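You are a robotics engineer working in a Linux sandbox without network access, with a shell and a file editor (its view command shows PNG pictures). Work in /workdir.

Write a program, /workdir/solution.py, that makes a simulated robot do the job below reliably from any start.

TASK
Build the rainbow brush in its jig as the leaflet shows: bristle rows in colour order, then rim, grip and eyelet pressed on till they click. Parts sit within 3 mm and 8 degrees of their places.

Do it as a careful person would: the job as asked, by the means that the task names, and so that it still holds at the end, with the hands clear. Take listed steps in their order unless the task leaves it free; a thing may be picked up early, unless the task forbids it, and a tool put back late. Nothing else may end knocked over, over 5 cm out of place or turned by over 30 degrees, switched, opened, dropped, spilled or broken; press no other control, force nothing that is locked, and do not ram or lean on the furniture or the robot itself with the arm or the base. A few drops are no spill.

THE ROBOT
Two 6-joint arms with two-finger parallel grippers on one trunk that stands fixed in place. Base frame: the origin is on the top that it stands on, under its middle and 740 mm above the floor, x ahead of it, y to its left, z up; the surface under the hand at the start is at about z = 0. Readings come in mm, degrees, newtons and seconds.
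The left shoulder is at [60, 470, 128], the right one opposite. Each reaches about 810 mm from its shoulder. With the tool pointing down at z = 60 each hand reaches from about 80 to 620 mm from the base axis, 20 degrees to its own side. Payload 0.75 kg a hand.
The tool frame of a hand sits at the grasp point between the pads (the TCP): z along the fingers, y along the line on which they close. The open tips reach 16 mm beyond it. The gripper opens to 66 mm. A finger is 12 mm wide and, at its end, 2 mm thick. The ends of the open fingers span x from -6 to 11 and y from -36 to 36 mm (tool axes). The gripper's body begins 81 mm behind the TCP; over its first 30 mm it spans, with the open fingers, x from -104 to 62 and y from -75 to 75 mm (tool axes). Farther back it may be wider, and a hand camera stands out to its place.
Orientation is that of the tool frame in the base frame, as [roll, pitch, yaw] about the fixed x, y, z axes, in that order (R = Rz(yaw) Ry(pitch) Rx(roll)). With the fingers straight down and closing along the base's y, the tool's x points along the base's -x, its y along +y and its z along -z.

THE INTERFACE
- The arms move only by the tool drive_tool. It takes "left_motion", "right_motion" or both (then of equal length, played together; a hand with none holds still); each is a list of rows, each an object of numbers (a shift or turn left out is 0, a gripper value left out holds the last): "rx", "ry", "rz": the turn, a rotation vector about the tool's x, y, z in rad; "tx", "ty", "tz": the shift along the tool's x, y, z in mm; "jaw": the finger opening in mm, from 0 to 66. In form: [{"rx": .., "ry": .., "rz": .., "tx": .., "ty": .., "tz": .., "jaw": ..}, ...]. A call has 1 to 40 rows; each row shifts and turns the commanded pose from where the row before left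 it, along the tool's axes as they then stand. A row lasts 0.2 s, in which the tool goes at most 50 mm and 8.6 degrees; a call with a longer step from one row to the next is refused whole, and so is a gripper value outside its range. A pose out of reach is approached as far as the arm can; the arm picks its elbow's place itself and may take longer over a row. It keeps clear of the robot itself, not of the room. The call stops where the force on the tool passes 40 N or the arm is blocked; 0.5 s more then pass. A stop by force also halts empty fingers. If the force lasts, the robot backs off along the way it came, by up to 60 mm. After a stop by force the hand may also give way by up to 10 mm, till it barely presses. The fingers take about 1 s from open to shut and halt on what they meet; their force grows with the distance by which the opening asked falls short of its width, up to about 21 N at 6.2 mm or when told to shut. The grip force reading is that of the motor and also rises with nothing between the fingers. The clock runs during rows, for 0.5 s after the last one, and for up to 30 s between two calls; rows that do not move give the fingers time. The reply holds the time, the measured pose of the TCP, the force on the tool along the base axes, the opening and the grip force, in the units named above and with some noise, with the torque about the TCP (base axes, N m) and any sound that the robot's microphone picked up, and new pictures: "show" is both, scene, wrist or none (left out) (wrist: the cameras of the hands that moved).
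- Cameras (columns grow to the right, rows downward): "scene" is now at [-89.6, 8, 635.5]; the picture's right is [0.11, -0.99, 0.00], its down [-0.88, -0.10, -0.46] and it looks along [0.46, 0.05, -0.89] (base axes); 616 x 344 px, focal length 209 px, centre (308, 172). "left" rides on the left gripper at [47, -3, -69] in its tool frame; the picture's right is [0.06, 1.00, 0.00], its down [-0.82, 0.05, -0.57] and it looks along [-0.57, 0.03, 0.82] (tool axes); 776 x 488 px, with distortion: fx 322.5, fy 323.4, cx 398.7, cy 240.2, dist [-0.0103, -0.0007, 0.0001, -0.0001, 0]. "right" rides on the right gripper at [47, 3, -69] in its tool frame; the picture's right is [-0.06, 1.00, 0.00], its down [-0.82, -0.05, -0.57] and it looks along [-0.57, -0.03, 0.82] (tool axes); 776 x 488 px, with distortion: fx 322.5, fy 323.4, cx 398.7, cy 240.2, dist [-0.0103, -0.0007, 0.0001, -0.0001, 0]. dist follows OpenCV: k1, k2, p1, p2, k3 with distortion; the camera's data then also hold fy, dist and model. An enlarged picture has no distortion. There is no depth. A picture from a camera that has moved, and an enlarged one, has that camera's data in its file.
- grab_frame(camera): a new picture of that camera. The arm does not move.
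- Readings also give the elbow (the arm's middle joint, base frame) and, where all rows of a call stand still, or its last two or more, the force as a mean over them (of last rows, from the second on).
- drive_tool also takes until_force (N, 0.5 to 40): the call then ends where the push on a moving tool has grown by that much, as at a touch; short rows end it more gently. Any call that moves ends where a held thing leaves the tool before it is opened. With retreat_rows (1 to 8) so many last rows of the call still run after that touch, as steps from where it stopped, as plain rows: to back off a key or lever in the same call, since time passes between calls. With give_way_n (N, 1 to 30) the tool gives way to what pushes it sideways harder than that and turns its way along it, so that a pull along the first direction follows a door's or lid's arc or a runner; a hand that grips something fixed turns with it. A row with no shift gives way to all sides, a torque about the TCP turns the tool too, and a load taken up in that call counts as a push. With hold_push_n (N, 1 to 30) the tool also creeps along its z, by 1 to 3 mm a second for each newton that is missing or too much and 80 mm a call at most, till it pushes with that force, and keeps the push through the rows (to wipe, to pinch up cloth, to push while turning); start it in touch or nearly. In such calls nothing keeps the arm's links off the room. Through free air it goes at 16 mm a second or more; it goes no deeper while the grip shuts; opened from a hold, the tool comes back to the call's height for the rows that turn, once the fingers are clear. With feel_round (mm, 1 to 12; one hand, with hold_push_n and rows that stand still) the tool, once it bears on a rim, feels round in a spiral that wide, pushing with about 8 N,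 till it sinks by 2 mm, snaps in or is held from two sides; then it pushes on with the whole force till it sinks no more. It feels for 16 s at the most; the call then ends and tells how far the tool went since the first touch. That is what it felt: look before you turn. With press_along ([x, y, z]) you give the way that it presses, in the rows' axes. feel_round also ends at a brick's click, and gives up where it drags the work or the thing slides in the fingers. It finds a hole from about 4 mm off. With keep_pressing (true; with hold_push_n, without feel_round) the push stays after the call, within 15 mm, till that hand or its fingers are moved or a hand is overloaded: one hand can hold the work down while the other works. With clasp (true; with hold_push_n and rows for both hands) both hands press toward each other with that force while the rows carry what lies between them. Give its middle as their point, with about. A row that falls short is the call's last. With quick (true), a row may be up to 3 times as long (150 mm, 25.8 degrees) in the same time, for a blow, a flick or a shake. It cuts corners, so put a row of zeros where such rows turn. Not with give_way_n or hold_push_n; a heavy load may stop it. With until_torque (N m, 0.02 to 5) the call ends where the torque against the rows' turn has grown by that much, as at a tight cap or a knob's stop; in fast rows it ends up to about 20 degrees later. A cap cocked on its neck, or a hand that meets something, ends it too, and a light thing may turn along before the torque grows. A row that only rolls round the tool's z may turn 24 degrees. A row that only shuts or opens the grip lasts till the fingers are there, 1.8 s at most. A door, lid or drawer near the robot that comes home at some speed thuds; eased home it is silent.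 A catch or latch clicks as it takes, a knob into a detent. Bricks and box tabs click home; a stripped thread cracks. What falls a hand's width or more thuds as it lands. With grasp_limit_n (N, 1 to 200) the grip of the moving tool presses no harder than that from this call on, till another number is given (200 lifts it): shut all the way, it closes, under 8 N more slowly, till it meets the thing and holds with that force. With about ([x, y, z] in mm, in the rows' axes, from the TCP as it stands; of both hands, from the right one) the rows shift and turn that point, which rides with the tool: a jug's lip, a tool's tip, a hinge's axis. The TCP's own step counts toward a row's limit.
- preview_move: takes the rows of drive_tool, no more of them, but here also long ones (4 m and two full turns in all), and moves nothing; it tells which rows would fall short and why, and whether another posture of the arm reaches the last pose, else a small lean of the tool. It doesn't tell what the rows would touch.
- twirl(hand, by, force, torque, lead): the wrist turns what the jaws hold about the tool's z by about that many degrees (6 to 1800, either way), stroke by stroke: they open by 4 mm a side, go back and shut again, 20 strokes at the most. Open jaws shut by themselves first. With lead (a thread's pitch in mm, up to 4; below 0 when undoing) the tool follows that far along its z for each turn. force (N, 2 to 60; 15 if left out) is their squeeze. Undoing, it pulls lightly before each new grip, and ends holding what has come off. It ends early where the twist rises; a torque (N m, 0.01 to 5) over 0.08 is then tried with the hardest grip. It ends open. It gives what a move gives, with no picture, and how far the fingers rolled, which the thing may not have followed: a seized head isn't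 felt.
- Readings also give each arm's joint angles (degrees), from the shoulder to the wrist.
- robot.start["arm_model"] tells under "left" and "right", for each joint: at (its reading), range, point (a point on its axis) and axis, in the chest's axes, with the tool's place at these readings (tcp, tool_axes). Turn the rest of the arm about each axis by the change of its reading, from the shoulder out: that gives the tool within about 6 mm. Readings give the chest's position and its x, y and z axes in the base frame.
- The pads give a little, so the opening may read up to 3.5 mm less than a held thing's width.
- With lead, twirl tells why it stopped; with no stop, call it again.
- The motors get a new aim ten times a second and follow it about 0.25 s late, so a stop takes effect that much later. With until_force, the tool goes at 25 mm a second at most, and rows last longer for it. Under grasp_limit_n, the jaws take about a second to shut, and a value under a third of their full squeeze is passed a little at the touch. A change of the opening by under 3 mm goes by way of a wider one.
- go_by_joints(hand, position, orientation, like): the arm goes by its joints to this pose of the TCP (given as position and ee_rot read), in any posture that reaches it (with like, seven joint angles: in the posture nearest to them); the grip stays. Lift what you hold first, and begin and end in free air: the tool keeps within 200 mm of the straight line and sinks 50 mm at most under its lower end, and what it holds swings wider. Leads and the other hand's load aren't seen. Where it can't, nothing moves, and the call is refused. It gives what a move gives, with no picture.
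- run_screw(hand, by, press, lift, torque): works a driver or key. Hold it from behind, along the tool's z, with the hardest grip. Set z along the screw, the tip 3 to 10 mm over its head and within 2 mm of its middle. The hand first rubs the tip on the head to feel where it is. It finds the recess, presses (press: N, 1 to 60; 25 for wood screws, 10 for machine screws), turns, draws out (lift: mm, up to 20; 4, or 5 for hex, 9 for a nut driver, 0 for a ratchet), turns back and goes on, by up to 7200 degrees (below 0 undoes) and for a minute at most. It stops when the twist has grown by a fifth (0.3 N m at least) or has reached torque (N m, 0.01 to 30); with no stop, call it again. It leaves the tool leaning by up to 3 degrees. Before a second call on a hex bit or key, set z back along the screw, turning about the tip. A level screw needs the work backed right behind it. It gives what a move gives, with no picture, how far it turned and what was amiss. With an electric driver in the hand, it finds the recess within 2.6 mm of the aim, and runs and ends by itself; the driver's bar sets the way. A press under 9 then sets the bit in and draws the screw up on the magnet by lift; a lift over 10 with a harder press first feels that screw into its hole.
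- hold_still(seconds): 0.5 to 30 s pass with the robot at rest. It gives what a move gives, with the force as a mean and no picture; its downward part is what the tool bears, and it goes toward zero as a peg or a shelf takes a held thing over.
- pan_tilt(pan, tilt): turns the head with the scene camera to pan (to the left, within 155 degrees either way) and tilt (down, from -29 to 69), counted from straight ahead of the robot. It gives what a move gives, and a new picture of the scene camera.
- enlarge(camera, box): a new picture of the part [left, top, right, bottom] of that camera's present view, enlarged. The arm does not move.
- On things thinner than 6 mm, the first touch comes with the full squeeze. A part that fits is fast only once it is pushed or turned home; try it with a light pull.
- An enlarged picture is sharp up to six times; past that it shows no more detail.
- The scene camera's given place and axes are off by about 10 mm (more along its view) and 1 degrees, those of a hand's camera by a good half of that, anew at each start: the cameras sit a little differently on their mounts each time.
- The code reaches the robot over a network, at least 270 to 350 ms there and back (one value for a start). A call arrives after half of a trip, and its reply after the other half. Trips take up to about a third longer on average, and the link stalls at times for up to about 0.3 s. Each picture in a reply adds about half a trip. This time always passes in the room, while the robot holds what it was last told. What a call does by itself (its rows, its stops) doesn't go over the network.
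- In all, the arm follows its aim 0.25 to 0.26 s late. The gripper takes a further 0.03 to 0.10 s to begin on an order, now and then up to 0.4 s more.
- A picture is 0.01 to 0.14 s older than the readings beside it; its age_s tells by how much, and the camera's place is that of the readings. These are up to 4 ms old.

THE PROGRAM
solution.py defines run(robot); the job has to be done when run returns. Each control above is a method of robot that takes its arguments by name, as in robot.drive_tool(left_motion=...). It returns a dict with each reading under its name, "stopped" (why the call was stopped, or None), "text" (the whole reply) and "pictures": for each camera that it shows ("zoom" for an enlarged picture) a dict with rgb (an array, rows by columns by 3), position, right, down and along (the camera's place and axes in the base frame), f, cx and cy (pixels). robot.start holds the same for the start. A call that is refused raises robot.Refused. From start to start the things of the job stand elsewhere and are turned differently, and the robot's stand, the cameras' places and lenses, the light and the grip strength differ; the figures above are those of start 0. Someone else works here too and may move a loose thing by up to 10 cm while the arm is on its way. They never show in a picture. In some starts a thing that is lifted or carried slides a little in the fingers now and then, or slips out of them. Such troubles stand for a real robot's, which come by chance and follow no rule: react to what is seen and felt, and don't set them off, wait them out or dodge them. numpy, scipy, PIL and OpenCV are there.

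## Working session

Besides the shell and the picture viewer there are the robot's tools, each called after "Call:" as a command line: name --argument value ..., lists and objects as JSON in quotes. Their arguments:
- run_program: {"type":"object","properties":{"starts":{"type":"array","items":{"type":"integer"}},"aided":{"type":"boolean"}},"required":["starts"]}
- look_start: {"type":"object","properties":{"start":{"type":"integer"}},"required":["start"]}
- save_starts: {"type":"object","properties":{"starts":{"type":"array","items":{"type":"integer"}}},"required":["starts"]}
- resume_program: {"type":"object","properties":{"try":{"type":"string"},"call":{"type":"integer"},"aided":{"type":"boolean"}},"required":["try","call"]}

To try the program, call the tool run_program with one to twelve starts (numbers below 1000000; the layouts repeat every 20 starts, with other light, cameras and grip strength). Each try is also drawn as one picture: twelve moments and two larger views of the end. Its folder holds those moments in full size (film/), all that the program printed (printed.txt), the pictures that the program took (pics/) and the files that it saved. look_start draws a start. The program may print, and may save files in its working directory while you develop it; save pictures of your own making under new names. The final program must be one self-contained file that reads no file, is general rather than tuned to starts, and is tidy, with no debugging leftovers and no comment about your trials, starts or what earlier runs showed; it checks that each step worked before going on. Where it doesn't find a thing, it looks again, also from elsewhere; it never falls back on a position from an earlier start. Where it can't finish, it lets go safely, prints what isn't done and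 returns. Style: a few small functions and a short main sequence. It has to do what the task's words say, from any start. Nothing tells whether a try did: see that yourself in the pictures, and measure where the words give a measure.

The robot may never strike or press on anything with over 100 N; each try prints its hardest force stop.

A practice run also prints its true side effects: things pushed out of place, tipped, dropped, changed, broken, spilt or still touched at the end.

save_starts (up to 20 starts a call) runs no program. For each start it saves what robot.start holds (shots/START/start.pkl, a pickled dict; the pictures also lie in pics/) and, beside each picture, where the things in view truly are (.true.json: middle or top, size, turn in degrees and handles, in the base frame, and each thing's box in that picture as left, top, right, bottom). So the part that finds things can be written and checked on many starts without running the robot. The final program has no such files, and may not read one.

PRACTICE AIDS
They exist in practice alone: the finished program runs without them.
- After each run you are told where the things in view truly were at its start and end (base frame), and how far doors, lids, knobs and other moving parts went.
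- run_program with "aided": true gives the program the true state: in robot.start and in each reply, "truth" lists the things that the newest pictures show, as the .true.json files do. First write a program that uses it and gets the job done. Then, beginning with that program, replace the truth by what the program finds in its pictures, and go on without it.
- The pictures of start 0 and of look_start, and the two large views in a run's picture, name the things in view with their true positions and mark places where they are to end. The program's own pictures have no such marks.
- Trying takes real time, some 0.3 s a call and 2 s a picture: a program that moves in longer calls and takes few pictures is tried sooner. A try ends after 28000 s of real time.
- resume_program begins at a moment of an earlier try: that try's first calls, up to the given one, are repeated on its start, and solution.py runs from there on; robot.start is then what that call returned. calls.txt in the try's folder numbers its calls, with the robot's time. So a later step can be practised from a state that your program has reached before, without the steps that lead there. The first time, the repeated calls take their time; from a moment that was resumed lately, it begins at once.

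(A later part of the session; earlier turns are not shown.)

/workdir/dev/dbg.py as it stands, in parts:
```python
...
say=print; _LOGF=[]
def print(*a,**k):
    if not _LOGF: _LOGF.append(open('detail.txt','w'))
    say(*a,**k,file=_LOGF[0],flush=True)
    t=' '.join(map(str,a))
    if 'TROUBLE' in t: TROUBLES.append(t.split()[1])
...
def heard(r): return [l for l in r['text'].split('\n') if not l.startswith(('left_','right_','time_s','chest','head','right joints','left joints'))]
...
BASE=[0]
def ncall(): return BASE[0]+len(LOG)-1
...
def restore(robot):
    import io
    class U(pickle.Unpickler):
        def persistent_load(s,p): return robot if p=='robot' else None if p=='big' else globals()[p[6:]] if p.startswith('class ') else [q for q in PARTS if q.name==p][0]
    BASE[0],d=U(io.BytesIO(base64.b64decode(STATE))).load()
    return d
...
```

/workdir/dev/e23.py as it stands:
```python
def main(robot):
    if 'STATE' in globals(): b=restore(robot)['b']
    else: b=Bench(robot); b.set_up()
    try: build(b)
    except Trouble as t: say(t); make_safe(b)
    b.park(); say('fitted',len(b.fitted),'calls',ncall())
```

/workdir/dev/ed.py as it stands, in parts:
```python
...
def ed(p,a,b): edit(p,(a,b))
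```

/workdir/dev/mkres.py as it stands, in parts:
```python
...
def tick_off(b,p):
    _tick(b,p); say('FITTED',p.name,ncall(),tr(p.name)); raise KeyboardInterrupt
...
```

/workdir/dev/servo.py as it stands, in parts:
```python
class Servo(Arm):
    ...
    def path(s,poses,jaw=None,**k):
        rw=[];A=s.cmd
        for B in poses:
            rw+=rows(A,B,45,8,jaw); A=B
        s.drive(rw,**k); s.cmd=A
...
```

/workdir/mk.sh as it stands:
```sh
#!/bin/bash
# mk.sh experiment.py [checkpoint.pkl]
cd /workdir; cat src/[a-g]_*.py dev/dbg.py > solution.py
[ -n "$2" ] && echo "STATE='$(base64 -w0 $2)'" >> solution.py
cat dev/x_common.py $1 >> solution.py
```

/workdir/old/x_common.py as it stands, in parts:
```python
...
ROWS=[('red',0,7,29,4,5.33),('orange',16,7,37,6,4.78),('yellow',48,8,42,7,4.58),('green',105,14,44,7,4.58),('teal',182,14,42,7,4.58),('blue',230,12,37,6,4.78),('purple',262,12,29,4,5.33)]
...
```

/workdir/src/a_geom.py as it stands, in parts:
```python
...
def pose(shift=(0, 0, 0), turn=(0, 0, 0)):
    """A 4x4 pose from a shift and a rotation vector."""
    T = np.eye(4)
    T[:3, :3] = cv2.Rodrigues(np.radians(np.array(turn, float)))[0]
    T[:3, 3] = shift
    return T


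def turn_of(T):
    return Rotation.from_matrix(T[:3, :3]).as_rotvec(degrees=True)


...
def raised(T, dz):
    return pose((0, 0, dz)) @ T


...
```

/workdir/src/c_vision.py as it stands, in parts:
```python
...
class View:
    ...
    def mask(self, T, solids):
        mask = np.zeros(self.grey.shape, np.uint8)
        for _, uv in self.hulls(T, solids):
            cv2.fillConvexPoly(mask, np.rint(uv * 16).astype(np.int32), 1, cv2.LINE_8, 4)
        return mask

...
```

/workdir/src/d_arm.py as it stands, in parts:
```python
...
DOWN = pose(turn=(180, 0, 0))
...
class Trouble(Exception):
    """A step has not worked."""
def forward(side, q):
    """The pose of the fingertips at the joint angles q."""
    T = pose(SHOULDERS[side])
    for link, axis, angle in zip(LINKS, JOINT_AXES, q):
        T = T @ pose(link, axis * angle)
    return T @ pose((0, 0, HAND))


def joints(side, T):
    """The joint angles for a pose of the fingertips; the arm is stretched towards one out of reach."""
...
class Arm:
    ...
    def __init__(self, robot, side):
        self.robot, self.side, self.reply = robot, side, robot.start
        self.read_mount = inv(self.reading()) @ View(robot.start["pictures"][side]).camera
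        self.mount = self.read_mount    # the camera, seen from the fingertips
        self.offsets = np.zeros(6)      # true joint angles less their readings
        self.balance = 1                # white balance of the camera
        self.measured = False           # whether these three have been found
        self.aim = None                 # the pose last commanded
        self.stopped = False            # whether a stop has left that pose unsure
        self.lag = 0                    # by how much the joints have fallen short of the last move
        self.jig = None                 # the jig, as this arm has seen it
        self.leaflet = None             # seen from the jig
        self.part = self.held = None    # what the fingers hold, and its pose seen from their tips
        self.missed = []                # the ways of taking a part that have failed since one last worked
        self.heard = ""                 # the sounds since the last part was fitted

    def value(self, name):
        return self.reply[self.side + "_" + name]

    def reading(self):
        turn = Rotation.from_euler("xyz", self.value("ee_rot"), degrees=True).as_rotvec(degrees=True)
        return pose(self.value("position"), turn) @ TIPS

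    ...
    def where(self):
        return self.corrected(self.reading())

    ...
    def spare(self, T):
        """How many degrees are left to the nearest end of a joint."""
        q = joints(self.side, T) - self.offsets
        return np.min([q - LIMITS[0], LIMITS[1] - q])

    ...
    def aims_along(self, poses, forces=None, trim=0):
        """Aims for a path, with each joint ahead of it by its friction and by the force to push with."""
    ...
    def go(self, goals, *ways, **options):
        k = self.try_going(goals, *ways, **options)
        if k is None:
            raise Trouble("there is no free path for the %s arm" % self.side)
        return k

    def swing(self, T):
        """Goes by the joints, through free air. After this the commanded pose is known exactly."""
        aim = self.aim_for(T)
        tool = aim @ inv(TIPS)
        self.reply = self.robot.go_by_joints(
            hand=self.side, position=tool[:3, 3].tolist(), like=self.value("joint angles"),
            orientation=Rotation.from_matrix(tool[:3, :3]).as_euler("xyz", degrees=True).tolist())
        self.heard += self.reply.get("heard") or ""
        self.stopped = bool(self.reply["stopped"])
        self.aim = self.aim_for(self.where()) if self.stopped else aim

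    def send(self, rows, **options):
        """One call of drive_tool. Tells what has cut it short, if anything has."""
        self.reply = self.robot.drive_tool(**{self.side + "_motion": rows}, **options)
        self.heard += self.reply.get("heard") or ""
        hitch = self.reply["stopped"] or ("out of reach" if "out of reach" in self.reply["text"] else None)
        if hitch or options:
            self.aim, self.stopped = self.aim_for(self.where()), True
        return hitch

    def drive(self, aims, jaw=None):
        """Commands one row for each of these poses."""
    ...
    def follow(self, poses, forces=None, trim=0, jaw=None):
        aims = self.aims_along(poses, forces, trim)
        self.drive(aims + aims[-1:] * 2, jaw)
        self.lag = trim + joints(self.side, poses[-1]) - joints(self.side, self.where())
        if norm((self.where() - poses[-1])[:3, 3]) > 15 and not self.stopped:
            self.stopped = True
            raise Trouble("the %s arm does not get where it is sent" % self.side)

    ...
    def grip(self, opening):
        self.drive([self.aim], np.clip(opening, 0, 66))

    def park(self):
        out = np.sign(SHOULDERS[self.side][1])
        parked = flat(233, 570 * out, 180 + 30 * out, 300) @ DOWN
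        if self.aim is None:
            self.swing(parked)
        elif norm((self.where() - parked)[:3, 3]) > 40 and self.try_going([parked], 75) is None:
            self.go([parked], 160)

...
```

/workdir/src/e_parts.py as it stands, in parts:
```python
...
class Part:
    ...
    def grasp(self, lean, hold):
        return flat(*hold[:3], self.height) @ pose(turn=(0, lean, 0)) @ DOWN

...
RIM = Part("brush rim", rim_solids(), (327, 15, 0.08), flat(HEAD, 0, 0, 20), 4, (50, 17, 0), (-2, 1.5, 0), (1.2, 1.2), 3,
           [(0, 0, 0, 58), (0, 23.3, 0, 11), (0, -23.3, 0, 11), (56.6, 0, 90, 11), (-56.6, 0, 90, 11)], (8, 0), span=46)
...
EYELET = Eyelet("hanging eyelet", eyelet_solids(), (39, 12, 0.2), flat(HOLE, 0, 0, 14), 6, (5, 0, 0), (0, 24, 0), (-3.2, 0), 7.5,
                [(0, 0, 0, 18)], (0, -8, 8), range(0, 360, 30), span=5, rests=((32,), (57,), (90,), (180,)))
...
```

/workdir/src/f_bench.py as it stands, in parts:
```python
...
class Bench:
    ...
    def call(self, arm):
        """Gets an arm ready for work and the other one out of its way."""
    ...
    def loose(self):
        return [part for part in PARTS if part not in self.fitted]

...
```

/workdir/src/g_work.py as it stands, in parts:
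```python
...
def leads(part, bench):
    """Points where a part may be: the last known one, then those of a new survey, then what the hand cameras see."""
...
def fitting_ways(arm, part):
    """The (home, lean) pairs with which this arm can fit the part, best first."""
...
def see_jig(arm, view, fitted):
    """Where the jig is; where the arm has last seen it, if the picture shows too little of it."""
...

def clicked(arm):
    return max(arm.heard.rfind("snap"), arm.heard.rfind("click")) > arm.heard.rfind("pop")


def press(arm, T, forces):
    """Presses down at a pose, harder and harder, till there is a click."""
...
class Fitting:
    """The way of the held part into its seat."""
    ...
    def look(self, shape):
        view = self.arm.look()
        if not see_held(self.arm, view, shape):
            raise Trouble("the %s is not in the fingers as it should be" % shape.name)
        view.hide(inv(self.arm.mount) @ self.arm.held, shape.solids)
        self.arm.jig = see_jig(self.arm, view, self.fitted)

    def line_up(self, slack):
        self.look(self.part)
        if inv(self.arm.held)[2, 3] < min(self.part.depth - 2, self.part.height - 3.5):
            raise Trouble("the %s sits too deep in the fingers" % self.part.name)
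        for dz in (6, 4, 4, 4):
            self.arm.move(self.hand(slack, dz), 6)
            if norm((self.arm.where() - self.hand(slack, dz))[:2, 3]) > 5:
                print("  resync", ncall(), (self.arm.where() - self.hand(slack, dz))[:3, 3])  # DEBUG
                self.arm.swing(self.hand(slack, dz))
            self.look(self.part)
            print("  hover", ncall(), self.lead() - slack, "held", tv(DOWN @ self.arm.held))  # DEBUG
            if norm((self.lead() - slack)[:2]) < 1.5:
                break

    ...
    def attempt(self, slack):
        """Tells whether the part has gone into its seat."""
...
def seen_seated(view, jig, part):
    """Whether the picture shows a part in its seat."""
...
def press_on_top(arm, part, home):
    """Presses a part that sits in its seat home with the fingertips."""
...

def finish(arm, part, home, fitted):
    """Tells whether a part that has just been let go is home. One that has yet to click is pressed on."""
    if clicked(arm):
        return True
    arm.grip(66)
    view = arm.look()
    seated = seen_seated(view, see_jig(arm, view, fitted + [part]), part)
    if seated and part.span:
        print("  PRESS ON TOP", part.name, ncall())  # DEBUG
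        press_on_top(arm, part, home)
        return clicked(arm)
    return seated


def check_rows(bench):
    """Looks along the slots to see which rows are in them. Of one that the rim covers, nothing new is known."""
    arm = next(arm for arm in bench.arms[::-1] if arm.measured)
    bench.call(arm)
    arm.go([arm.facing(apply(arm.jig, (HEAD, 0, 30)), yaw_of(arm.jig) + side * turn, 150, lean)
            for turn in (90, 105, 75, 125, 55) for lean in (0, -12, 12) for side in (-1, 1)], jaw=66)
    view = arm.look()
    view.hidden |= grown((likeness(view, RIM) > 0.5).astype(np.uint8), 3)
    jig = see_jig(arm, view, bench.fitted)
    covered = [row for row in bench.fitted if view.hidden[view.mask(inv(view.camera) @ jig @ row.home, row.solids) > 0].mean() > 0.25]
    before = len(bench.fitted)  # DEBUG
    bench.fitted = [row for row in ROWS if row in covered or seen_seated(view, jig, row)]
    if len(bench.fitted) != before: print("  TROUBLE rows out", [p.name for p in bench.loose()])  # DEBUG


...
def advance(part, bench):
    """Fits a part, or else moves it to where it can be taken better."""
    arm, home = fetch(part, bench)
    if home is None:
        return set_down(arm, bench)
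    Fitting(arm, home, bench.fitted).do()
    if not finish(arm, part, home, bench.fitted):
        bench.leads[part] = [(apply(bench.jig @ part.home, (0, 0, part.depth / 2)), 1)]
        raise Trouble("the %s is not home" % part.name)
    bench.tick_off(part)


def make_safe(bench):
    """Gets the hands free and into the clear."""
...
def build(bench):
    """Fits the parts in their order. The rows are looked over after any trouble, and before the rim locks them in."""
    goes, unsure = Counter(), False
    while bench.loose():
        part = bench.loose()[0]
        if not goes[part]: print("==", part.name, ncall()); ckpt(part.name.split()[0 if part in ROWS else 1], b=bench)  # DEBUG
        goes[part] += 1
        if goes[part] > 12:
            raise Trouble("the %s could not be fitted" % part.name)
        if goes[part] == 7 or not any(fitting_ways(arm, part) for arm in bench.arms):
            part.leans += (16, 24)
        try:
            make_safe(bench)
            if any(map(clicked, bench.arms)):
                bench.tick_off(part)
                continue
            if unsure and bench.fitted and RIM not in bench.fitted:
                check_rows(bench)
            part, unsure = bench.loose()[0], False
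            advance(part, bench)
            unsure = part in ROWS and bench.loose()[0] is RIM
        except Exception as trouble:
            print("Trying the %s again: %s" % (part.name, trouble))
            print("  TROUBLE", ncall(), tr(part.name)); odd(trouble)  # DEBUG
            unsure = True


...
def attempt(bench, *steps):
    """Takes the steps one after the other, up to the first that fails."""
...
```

```bash
cd /workdir; cat dev/ed.py; cat > /tmp/p1.py <<'E'
import sys; sys.path.insert(0,'dev')
from ed import *
A='src/d_arm.py'; G='src/g_work.py'
ed(A,'''        self.heard = ""                 # the sounds since the last part was fitted
''','''        self.heard = ""                 # the sounds since the last part was fitted
        self.popped = False             # whether a part that was fitted has been heard to come out
''')
ed(A,'''    def reading(self):
''','''    def note(self, reply):
        sound = reply.get("heard") or ""
        self.popped |= "pop" in sound and not self.clicked()
        self.reply, self.heard = reply, self.heard + sound

    def clicked(self):
        return max(self.heard.rfind("snap"), self.heard.rfind("click")) > self.heard.rfind("pop")

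    def reading(self):
''')
ed(A,'''        self.reply = self.robot.go_by_joints(
            hand=self.side, position=tool[:3, 3].tolist(), like=self.value("joint angles"),
            orientation=Rotation.from_matrix(tool[:3, :3]).as_euler("xyz", degrees=True).tolist())
        self.heard += self.reply.get("heard") or ""
''','''        self.note(self.robot.go_by_joints(
            hand=self.side, position=tool[:3, 3].tolist(), like=self.value("joint angles"),
            orientation=Rotation.from_matrix(tool[:3, :3]).as_euler("xyz", degrees=True).tolist()))
''')
ed(A,'''        self.reply = self.robot.drive_tool(**{self.side + "_motion": rows}, **options)
        self.heard += self.reply.get("heard") or ""
''','''        self.note(self.robot.drive_tool(**{self.side + "_motion": rows}, **options))
''')
ed(A,'''        aims = self.aims_along(poses, forces, trim)
        self.drive(''','''        if max(norm((forward(self.side, joints(self.side, T)) - T)[:3, 3]) for T in poses) > 5:
            raise Trouble("the %s arm is too short for that" % self.side)
        aims = self.aims_along(poses, forces, trim)
        self.drive(''')
ed(G,'''def clicked(arm):
    return max(arm.heard.rfind("snap"), arm.heard.rfind("click")) > arm.heard.rfind("pop")


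''','')
ed(G,'''            raise Trouble("the %s sits too deep in the fingers" % self.part.name)
''','''            raise Trouble("the %s sits too deep in the fingers" % self.part.name)
        if self.arm.spare(self.hand(0, -self.part.depth, 0)) < -20:
            raise Trouble("the %s has turned too far in the fingers" % self.part.name)
''')
s=open(G).read()
a=s.index('def finish('); b=s.index('def check_rows')
s=s[:a]+'''def settle(arm, part, home, fitted):
    """Tells whether the part under the hand sits in its seat. If so, one that is to click is pressed on."""
    arm.grip(66)
    view = arm.look()
    seated = seen_seated(view, see_jig(arm, view, fitted + [part]), part)
    if seated and part.span:
        print("  PRESS ON TOP", part.name, ncall())  # DEBUG
        press_on_top(arm, part, home)
    return seated


def check_catches(bench):
    """Looks which of the parts that have clicked still sit in their seats, and presses those home again."""
    for arm in bench.arms:
        arm.popped = False
    for part in [part for part in bench.fitted if part.span]:
        arm = max(bench.arms[::-1], key=lambda arm: len(fitting_ways(arm, part)))
        bench.call(arm)
        ways = fitting_ways(arm, part)
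        home, _ = ways[arm.go([raised(arm.jig @ home @ part.grasp(lean, part.holds[0]), 35) for home, lean in ways])]
        bench.fitted.remove(part)
        if settle(arm, part, home, bench.fitted):
            bench.tick_off(part)
        print("  TROUBLE catch", part.name, part in bench.fitted, ncall())  # DEBUG


'''+s[b:]
s=s.replace('clicked(arm)','arm.clicked()')
open(G,'w').write(s)
ed(G,'''    if not finish(arm, part, home, bench.fitted):
''','''    seated = arm.clicked() or settle(arm, part, home, bench.fitted)
    if not (arm.clicked() if part.span else seated):
''')
ed(G,'''            if any(map(clicked, bench.arms)):
                bench.tick_off(part)
                continue
            if unsure and bench.fitted and RIM not in bench.fitted:
                check_rows(bench)
            part, unsure = bench.loose()[0], False
            advance(part, bench)
            unsure = part in ROWS and bench.loose()[0] is RIM
''','''            if any(arm.clicked() for arm in bench.arms):
                bench.tick_off(part)
            elif not any(arm.popped for arm in bench.arms):
                if unsure and bench.fitted and RIM not in bench.fitted:
                    check_rows(bench)
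                part, unsure = bench.loose()[0], False
                advance(part, bench)
                unsure = part in ROWS and bench.loose()[0] is RIM
            if any(arm.popped for arm in bench.arms):
                unsure = True
                check_catches(bench)
''')
ed(G,'''The rows are looked over after any trouble, and before the rim locks them in."""''','''What is fitted is looked over after any trouble, and before the rim locks the rows in."""''')
E
python3 /tmp/p1.py; grep -n "clicked\|finish(" src/*.py dev/dbg.py dev/x_common.py; cat dev/dbg.py dev/x_common.py
```

```text
def edit(p,*pairs):
    s=open(p).read()
    for a,b in pairs:
        assert s.count(a)==1,(p,s.count(a),a)
        s=s.replace(a,b)
    open(p,'w').write(s)
def cut(p,a,b,new):
    s=open(p).read(); i=s.index(a); j=s.index(b,i+1) if b else len(s)
    open(p,'w').write(s[:i]+new+s[j:])

def ed(p,a,b): edit(p,(a,b))
src/d_arm.py:109:        self.popped |= "pop" in sound and not self.clicked()
src/d_arm.py:112:    def clicked(self):
src/g_work.py:223:        if not arm.clicked():
src/g_work.py:296:        if arm.clicked():
src/g_work.py:345:    """Looks which of the parts that have clicked still sit in their seats, and presses those home again."""
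src/g_work.py:402:    seated = arm.clicked() or settle(arm, part, home, bench.fitted)
src/g_work.py:403:    if not (arm.clicked() if part.span else seated):
src/g_work.py:414:        if arm.part and arm.value("opening") > 3 and not arm.clicked():
src/g_work.py:434:            if any(arm.clicked() for arm in bench.arms):

import pickle, base64, sys, time
LOG=[]; TROUBLES=[]
say=print; _LOGF=[]
def print(*a,**k):
    if not _LOGF: _LOGF.append(open('detail.txt','w'))
    say(*a,**k,file=_LOGF[0],flush=True)
    t=' '.join(map(str,a))
    if 'TROUBLE' in t: TROUBLES.append(t.split()[1])
def strip(r):
    r=dict(r)
    if 'pictures' in r: r['pictures']={k:{a:b for a,b in v.items() if a!='rgb'} for k,v in r['pictures'].items()}
    return r
def heard(r): return [l for l in r['text'].split('\n') if not l.startswith(('left_','right_','time_s','chest','head','right joints','left joints'))]
class Rec:
    def __init__(s, robot): s.r=robot; s.start=robot.start; s.Refused=robot.Refused; LOG.append(('start',{},strip(robot.start)))
    def __getattr__(s,n):
        f=getattr(s.r,n)
        def g(**k):
            r=f(**k); LOG.append((n,k,strip(r)))
            if n in('drive_tool','go_by_joints','hold_still') and (r['stopped'] or 'sound' in r or 'heard' in r['text']): print('  #%d'%ncall(),r['stopped'],heard(r))
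            return r
        return g
BASE=[0]
def ncall(): return BASE[0]+len(LOG)-1
def ckpt(tag,**objs):
    class P(pickle.Pickler):
        def persistent_id(s,o):
            if isinstance(o,Rec): return 'robot'
            if isinstance(o,np.ndarray) and o.size>200000: return 'big'
            if type(o).__name__ in('Part','Eyelet') and o in PARTS: return o.name
            if isinstance(o,type) and o.__name__ in('Arm','Bench','Job'): return 'class '+o.__name__
    P(open('ck_%s.pkl'%tag,'wb'),protocol=4).dump((ncall(),objs)); print('CKPT',tag,ncall())
def restore(robot):
    import io
    class U(pickle.Unpickler):
        def persistent_load(s,p): return robot if p=='robot' else None if p=='big' else globals()[p[6:]] if p.startswith('class ') else [q for q in PARTS if q.name==p][0]
    BASE[0],d=U(io.BytesIO(base64.b64decode(STATE))).load()
    return d
def tv(T): return np.r_[T[:3,3],turn_of(T)].round(1)
def show(a,tag=''):
    print(tag,'#%d'%ncall(),'t',a.reply['time_s'],'tips',a.where()[:3,3].round(1),'F',a.value('force'),'o',a.value('opening'),a.value('gripper_force'),a.reply['stopped'] or '',heard(a.reply))
def save(view,name,*items):
    im=np.clip(view.rgb[...,::-1],0,255).astype(np.uint8).copy()
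    for T,P in items:
        if isinstance(P,list): P=view.silhouette(T,P)[0]
        if isinstance(P,Part): P=P.outline(view,T)[0]
        if not len(P): continue
        uv=view.project(apply(T,P))
        for (u,v),s in zip(uv,view.sees(uv)):
            if s: cv2.circle(im,(int(u*16),int(v*16)),10,(0,255,255),-1,cv2.LINE_AA,4)
    cv2.imwrite('o%03d_%s.jpg'%(ncall(),name),im)
def truth(name):
    for n,k,r in LOG[::-1]:
        for t in r.get('truth') or []:
            if t['name']==name: return t
def tr(*names): return [(t['centre'],t['yaw'],t['tilt']) if t else None for t in map(truth,names)]
def tpose(t): return flat(t['centre'][0],t['centre'][1],t['yaw'])
final_run=globals().get('run')
def odd(e):
    if not isinstance(e,Trouble):
        import traceback; print(traceback.format_exc()); say('ODD',ncall(),repr(e)[:150],traceback.extract_tb(e.__traceback__)[-1][1:3])
def run(robot):
    np.set_printoptions(suppress=True,linewidth=200,precision=2)
    try: main(Rec(robot))
    except Exception as e:
        import traceback; print(traceback.format_exc().replace(': the',':the')); say('CRASH',repr(e)[:150],traceback.extract_tb(e.__traceback__)[-1][1:3])
    finally: say('troubles',' '.join(TROUBLES)); pickle.dump(LOG,open('log.pkl','wb'))
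def dump(v,p,point,arm):
    t=truth(p.name)
    pickle.dump(dict(rgb=np.clip(v.rgb,0,255).astype(np.uint8),f=v.f,centre=v.centre,camera=v.camera,hidden=v.hidden,part=p.name,point=point,jig=arm.jig,truth=t,body=truth('brush body')),open('f%04d.pkl'%ncall(),'wb')) if t and (t['tilt']>3 or DUMPALL[0]) else 0
DUMPALL=[False]
P={p.name.split()[0 if 'row' in p.name else 1]:p for p in PARTS}
_fj=fit_jig; _FP={c:c.fit for c in(Part,Eyelet)}
def small(v): return v.f>500 and v.camera[2,3]>450
def fit_part(p,v,*a,**k):
    T,sh=_FP[type(p)](p,v,*a,**k)
    if not small(v):
        save(v,'p%s'%(p.topple or ''),(T,p)); print(' #%d'%ncall(),p.name.split()[0],p.topple or '','%.2f'%sh,tv(v.camera@T))
        if KEEP(p): pickle.dump(dict(rgb=np.clip(v.rgb,0,255).astype(np.uint8),f=v.f,centre=v.centre,camera=v.camera,hidden=v.hidden,part=p.name,topple=p.topple,args=a,T=T,share=sh,truth=truth(p.name),body=truth('brush body')),open('k%03d_%d.pkl'%(ncall(),p.topple),'wb'))
    return T,sh
Part.fit=Eyelet.fit=fit_part
KEEP=lambda p: False
def fit_jig(v,*a,**k):
    T,sh=_fj(v,*a,**k); save(v,'j',(T,JIG_EDGES[0])); print(' #%d'%ncall(),'jig %.2f'%sh,tv(v.camera@T)); return T,sh
```

```bash
cd /workdir; cat > /tmp/p2.py <<'E'
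import sys; sys.path.insert(0,'dev')
from ed import *
G='src/g_work.py'
ed(G,'''    covered = [row for row in bench.fitted if view.hidden[view.mask(inv(view.camera) @ jig @ row.home, row.solids) > 0].mean() > 0.25]
''','''    kept = [part for part in bench.fitted
            if part.span or view.hidden[view.mask(inv(view.camera) @ jig @ part.home, part.solids) > 0].mean() > 0.25]
''')
ed(G,'''    bench.fitted = [row for row in ROWS if row in covered or seen_seated(view, jig, row)]
''','''    bench.fitted = kept + [row for row in ROWS if row not in kept and seen_seated(view, jig, row)]
''')
E
python3 /tmp/p2.py; echo "Arm.popped=False" >> dev/x_common.py; grep CKPT runs/053_start205/detail.txt | tail -2; ls runs/053_start205/ck_*; ./mk.sh dev/e23.py runs/053_start205/ck_eyelet.pkl; python3 -c "import solution"
```

```text
CKPT grip 346
CKPT eyelet 375
runs/053_start205/ck_blue.pkl
runs/053_start205/ck_eyelet.pkl
runs/053_start205/ck_green.pkl
runs/053_start205/ck_grip.pkl
runs/053_start205/ck_orange.pkl
runs/053_start205/ck_purple.pkl
runs/053_start205/ck_red.pkl
runs/053_start205/ck_rim.pkl
runs/053_start205/ck_teal.pkl
runs/053_start205/ck_yellow.pkl
```

Call:
resume_program --try "053_start205" --call 375 --aided true

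```text
start 205: the program ran to its end; ended at 670 s after 51 calls; force stops 0; side effects: none; picture: runs/054_start205/film.png
truly, at the start (base frame, mm): red bristle row middle [246.0, 74.0, 14.0], turned 142.0 degrees; orange bristle row middle [457.0, -320.0, 14.0], turned 119.0 degrees; yellow bristle row middle [405.0, 282.0, 14.0], turned -127.0 degrees; green bristle row middle [447.0, -240.0, 14.0], turned 16.0 degrees; teal bristle row middle [256.0, 122.0, 14.0], turned 83.0 degrees; blue bristle row middle [410.0, -357.0, 14.0], turned 153.0 degrees; purple bristle row middle [322.0, 68.0, 14.0], turned -134.0 degrees; brush rim middle [393.0, -497.0, 5.0], turned -2.0 degrees; handle grip middle [194.0, -38.0, 6.0], turned 113.0 degrees; hanging eyelet middle [193.0, -216.0, 7.0], turned -32.0 degrees; brush body middle [370.0, -86.0, 16.0], turned -90.0 degrees; leaflet middle [651.0, -111.0, 133.0], turned -88.0 degrees; eyelet stand middle [335.0, -400.0, 5.0], turned -90.0 degrees
truly, at the end (base frame, mm): red bristle row middle [369.0, -98.0, 29.0], turned 90.0 degrees; orange bristle row middle [369.0, -112.0, 29.0], turned -90.0 degrees; yellow bristle row middle [369.0, -126.0, 29.0], turned 90.0 degrees; green bristle row middle [369.0, -140.0, 29.0], turned 90.0 degrees; teal bristle row middle [369.0, -154.0, 29.0], turned 90.0 degrees; purple bristle row middle [369.0, -182.0, 29.0], turned -90.0 degrees; brush rim middle [369.0, -140.0, 25.0], turned 90.0 degrees; handle grip middle [370.0, -33.0, 21.0], turned 90.0 degrees; hanging eyelet middle [370.0, 15.0, 20.0], turned -18.0 degrees; eyelet stand middle [335.0, -400.0, 5.0], turned -90.0 degrees
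fitted 10 calls 426
troubles
```

```bash
cd /workdir; cat > dev/e28.py <<'E'
def main(robot):
    b=restore(robot)['b']
    for a in b.arms: a.reply=robot.start; a.swing(a.where())
    arm=b.arms[1]
    if arm.value('opening')<20 and arm.where()[1,3]>0:
        BASE[0]=409
        arm.part=EYELET; arm.held=inv(DOWN)@pose((-7,.7,-4.2),(2,31.7,-.7))
        home,_=min(fitting_ways(arm,EYELET),key=lambda w:norm(turn_of(inv(arm.jig@w[0]@EYELET.grasp(w[1],EYELET.holds[0]))@arm.where())))
        try: Fitting(arm,home,b.fitted).attempt(EYELET.slack)
        except Trouble as t: say('T',t)
    else:
        BASE[0]=437; arm.popped=True; arm.heard='pop'
    b.leads.pop(EYELET,None)
    try: build(b)
    except Trouble as t: say(t); make_safe(b)
    b.park(); say('fitted',len(b.fitted),'calls',ncall())
E
./mk.sh dev/e28.py runs/053_start205/ck_eyelet.pkl; python3 -c "import solution"
```

```text
(no output)
```

Call:
resume_program --try "053_start205" --call 409 --aided true

```text
start 205: the program ran to its end; ended at 739 s after 62 calls; force stops 0; side effects: none; picture: runs/055_start205/film.png
truly, at the start (base frame, mm): red bristle row middle [246.0, 74.0, 14.0], turned 142.0 degrees; orange bristle row middle [457.0, -320.0, 14.0], turned 119.0 degrees; yellow bristle row middle [405.0, 282.0, 14.0], turned -127.0 degrees; green bristle row middle [447.0, -240.0, 14.0], turned 16.0 degrees; teal bristle row middle [256.0, 122.0, 14.0], turned 83.0 degrees; blue bristle row middle [410.0, -357.0, 14.0], turned 153.0 degrees; purple bristle row middle [322.0, 68.0, 14.0], turned -134.0 degrees; brush rim middle [393.0, -497.0, 5.0], turned -2.0 degrees; handle grip middle [194.0, -38.0, 6.0], turned 113.0 degrees; hanging eyelet middle [193.0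, -216.0, 7.0], turned -32.0 degrees; brush body middle [370.0, -86.0, 16.0], turned -90.0 degrees; leaflet middle [651.0, -111.0, 133.0], turned -88.0 degrees; eyelet stand middle [335.0, -400.0, 5.0], turned -90.0 degrees
truly, at the end (base frame, mm): brush rim middle [369.0, -140.0, 25.0], turned 90.0 degrees; handle grip middle [370.0, -33.0, 21.0], turned 90.0 degrees; hanging eyelet middle [370.0, 15.0, 20.0], turned 108.0 degrees; eyelet stand middle [335.0, -400.0, 5.0], turned -90.0 degrees
T the hanging eyelet has turned too far in the fingers
fitted 10 calls 471
troubles
```

Call:
resume_program --try "053_start205" --call 437 --aided true

```text
start 205: the program ran to its end; ended at 972 s after 159 calls; force stops 0; side effects: none; picture: runs/056_start205/film.png
truly, at the start (base frame, mm): red bristle row middle [246.0, 74.0, 14.0], turned 142.0 degrees; orange bristle row middle [457.0, -320.0, 14.0], turned 119.0 degrees; yellow bristle row middle [405.0, 282.0, 14.0], turned -127.0 degrees; green bristle row middle [447.0, -240.0, 14.0], turned 16.0 degrees; teal bristle row middle [256.0, 122.0, 14.0], turned 83.0 degrees; blue bristle row middle [410.0, -357.0, 14.0], turned 153.0 degrees; purple bristle row middle [322.0, 68.0, 14.0], turned -134.0 degrees; brush rim middle [393.0, -497.0, 5.0], turned -2.0 degrees; handle grip middle [194.0, -38.0, 6.0], turned 113.0 degrees; hanging eyelet middle [193.0, -216.0, 7.0], turned -32.0 degrees; brush body middle [370.0, -86.0, 16.0], turned -90.0 degrees; leaflet middle [651.0, -111.0, 133.0], turned -88.0 degrees; eyelet stand middle [335.0, -400.0, 5.0], turned -90.0 degrees
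truly, at the end (base frame, mm): brush rim middle [370.0, -140.0, 25.0], turned 90.0 degrees; handle grip middle [370.0, -33.0, 21.0], turned -90.0 degrees; hanging eyelet middle [370.0, 15.0, 20.0], turned -136.0 degrees; eyelet stand middle [335.0, -400.0, 5.0], turned -90.0 degrees
fitted 10 calls 596
troubles catch catch
```

```bash
cd /workdir; grep -v "^ #" runs/056_start205/detail.txt | cut -c1-170 | sed 's/  */ /g'
```

```text
== hanging eyelet 439
CKPT eyelet 439
 home? 449 0.71 0.90 [ 0.2 0.2 3.4 -1.1 2.1 0.4] [([369.0, -141.0, 27.0], 90.0, 2), ([369.0, -86.0, 20.0], -90.0, 2)]
 PRESS ON TOP brush rim 449
 press 5 [ 0.1 -1.3 -2.3] [1.4, 0.8, 15.1] pop
 press 10 [-0. -1.2 -2.2] [2.3, 1.6, 17.8] pop
 press 15 [-0.2 -1.3 -2. ] [-0.8, -3.7, 17.0] pop
 press 20 [-0.2 -1.1 -1.8] [2.9, 1.6, 25.0] pop
 press 25 [-0.3 -1. -1.7] [4.6, 2.8, 31.7] pop
 TROUBLE catch brush rim True 461
 home? 468 0.51 0.00 [ 0.1 -1.3 1. -0.1 0.7 0.3] [([266.0, -76.0, 6.0], 180.0, 0), ([369.0, -86.0, 20.0], -90.0, 2)]
 TROUBLE catch handle grip False 468
== handle grip 468
CKPT grip 468
survey 480 {'handl': ([284.0, -73.0], 2), 'hangi': ([323.0, 23.0], 9)}
 find 486 ['0 0.83'] [253. -73. 4.5 0. 0. -0.2] tilt 0 [([266.0, -76.0, 6.0], 180.0, 0)]
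 shut 497 width 15.0 14.0 [ 0.2 0.5 -0.5 0. 0.1 -0.1]
 hover 503 [ 2.15 -0.83 8.97] held [ 0.7 0.1 -3.8 -0.5 -9.6 -0.7]
 hover 505 [ 0.48 -0.32 5.22] held [ 1. -0. -3.2 -0.8 -10.7 -0.8]
 shallow [-1.43 -0.62 1.24]
 dip [-1.49 0.93 -0.93] [-3.1, -5.9, 1.0] [([370.0, -30.0, 24.0], -90.0, 8)]
 push [ 1.35 2.16 -0.87] [-3.1, 2.9, 8.0] [([371.0, -33.0, 24.0], -89.0, 7)]
 #509 None ['heard: snap']
 level [ 1.64 1.21 -1.29] [3.3, 3.2, 4.0] snap [([371.0, -33.0, 21.0], -90.0, 0), ([371.0, -86.0, 16.0], -90.0, 0)]
 find 521 ['0 0.35', '32 0.36', '57 0.61', '90 0.37', '180 0.26', '0 0.30', '32 0.50', '57 0.50', '90 0.44', '180 0.24'] [299.2 15.5 -0.9 0. 0. 28.8] tilt 0 [([
 shut 535 width 18.0 16.6 [ 1.3 -0.5 0.2 0.2 -0.1 -0. ]
 set down 543 left right [280. -20. 0. 0. 0. 0.] 5.0 [([252.0, -21.0, 7.0], -166.0, 0)]
 find 556 ['0 0.88'] [237.5 -16.5 0. 0. 0. 0. ] tilt 0 [([252.0, -21.0, 7.0], -166.0, 0)]
 shut 565 width 18.0 16.6 [-0.1 -0.3 -0.9 0.1 -0. -0. ]
 hover 571 [-2.27 -0.85 6.06] held [-1. 0.3 -7.8 0.1 -6.3 0. ]
 hover 573 [-0.49 0.34 6.26] held [-1.4 0.4 -8.2 0.5 -5.9 0. ]
 shallow [-4.32 0.9 1.65]
 dip [-2.75 -0.5 -2.22] [-1.4, -2.9, 1.1] [([368.0, 14.0, 26.0], -137.0, 21)]
 push [-1.02 0.95 -3.42] [2.9, 7.6, 2.7] [([369.0, 12.0, 25.0], -137.0, 22)]
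 level [-0.51 0.14 -4.01] [-4.6, -8.0, -0.8] [([369.0, 14.0, 25.0], -136.0, 6), ([370.0, -86.0, 16.0], -90.0, 0)]
 press 4 [-0.3 -0.6 -0.6] [1.7, 2.5, 1.9] 
 press 8 [-0.2 -0.4 1.8] [-0.2, 0.2, 6.1] 
 seen [ 3.1 0.91 -2.7 ] [ 3.1 0.9 3.6 0.6 3.1 -0.2] [([369.0, 14.0, 21.0], -136.0, 5)]
 home? 585 0.92 0.95 [-1. -0.1 0.7 -0.5 2.8 0. ] [([370.0, 15.0, 21.0], -136.0, 0), ([370.0, -86.0, 16.0], -90.0, 0)]
 PRESS ON TOP hanging eyelet 585
 #590 None ['heard: snap']
```

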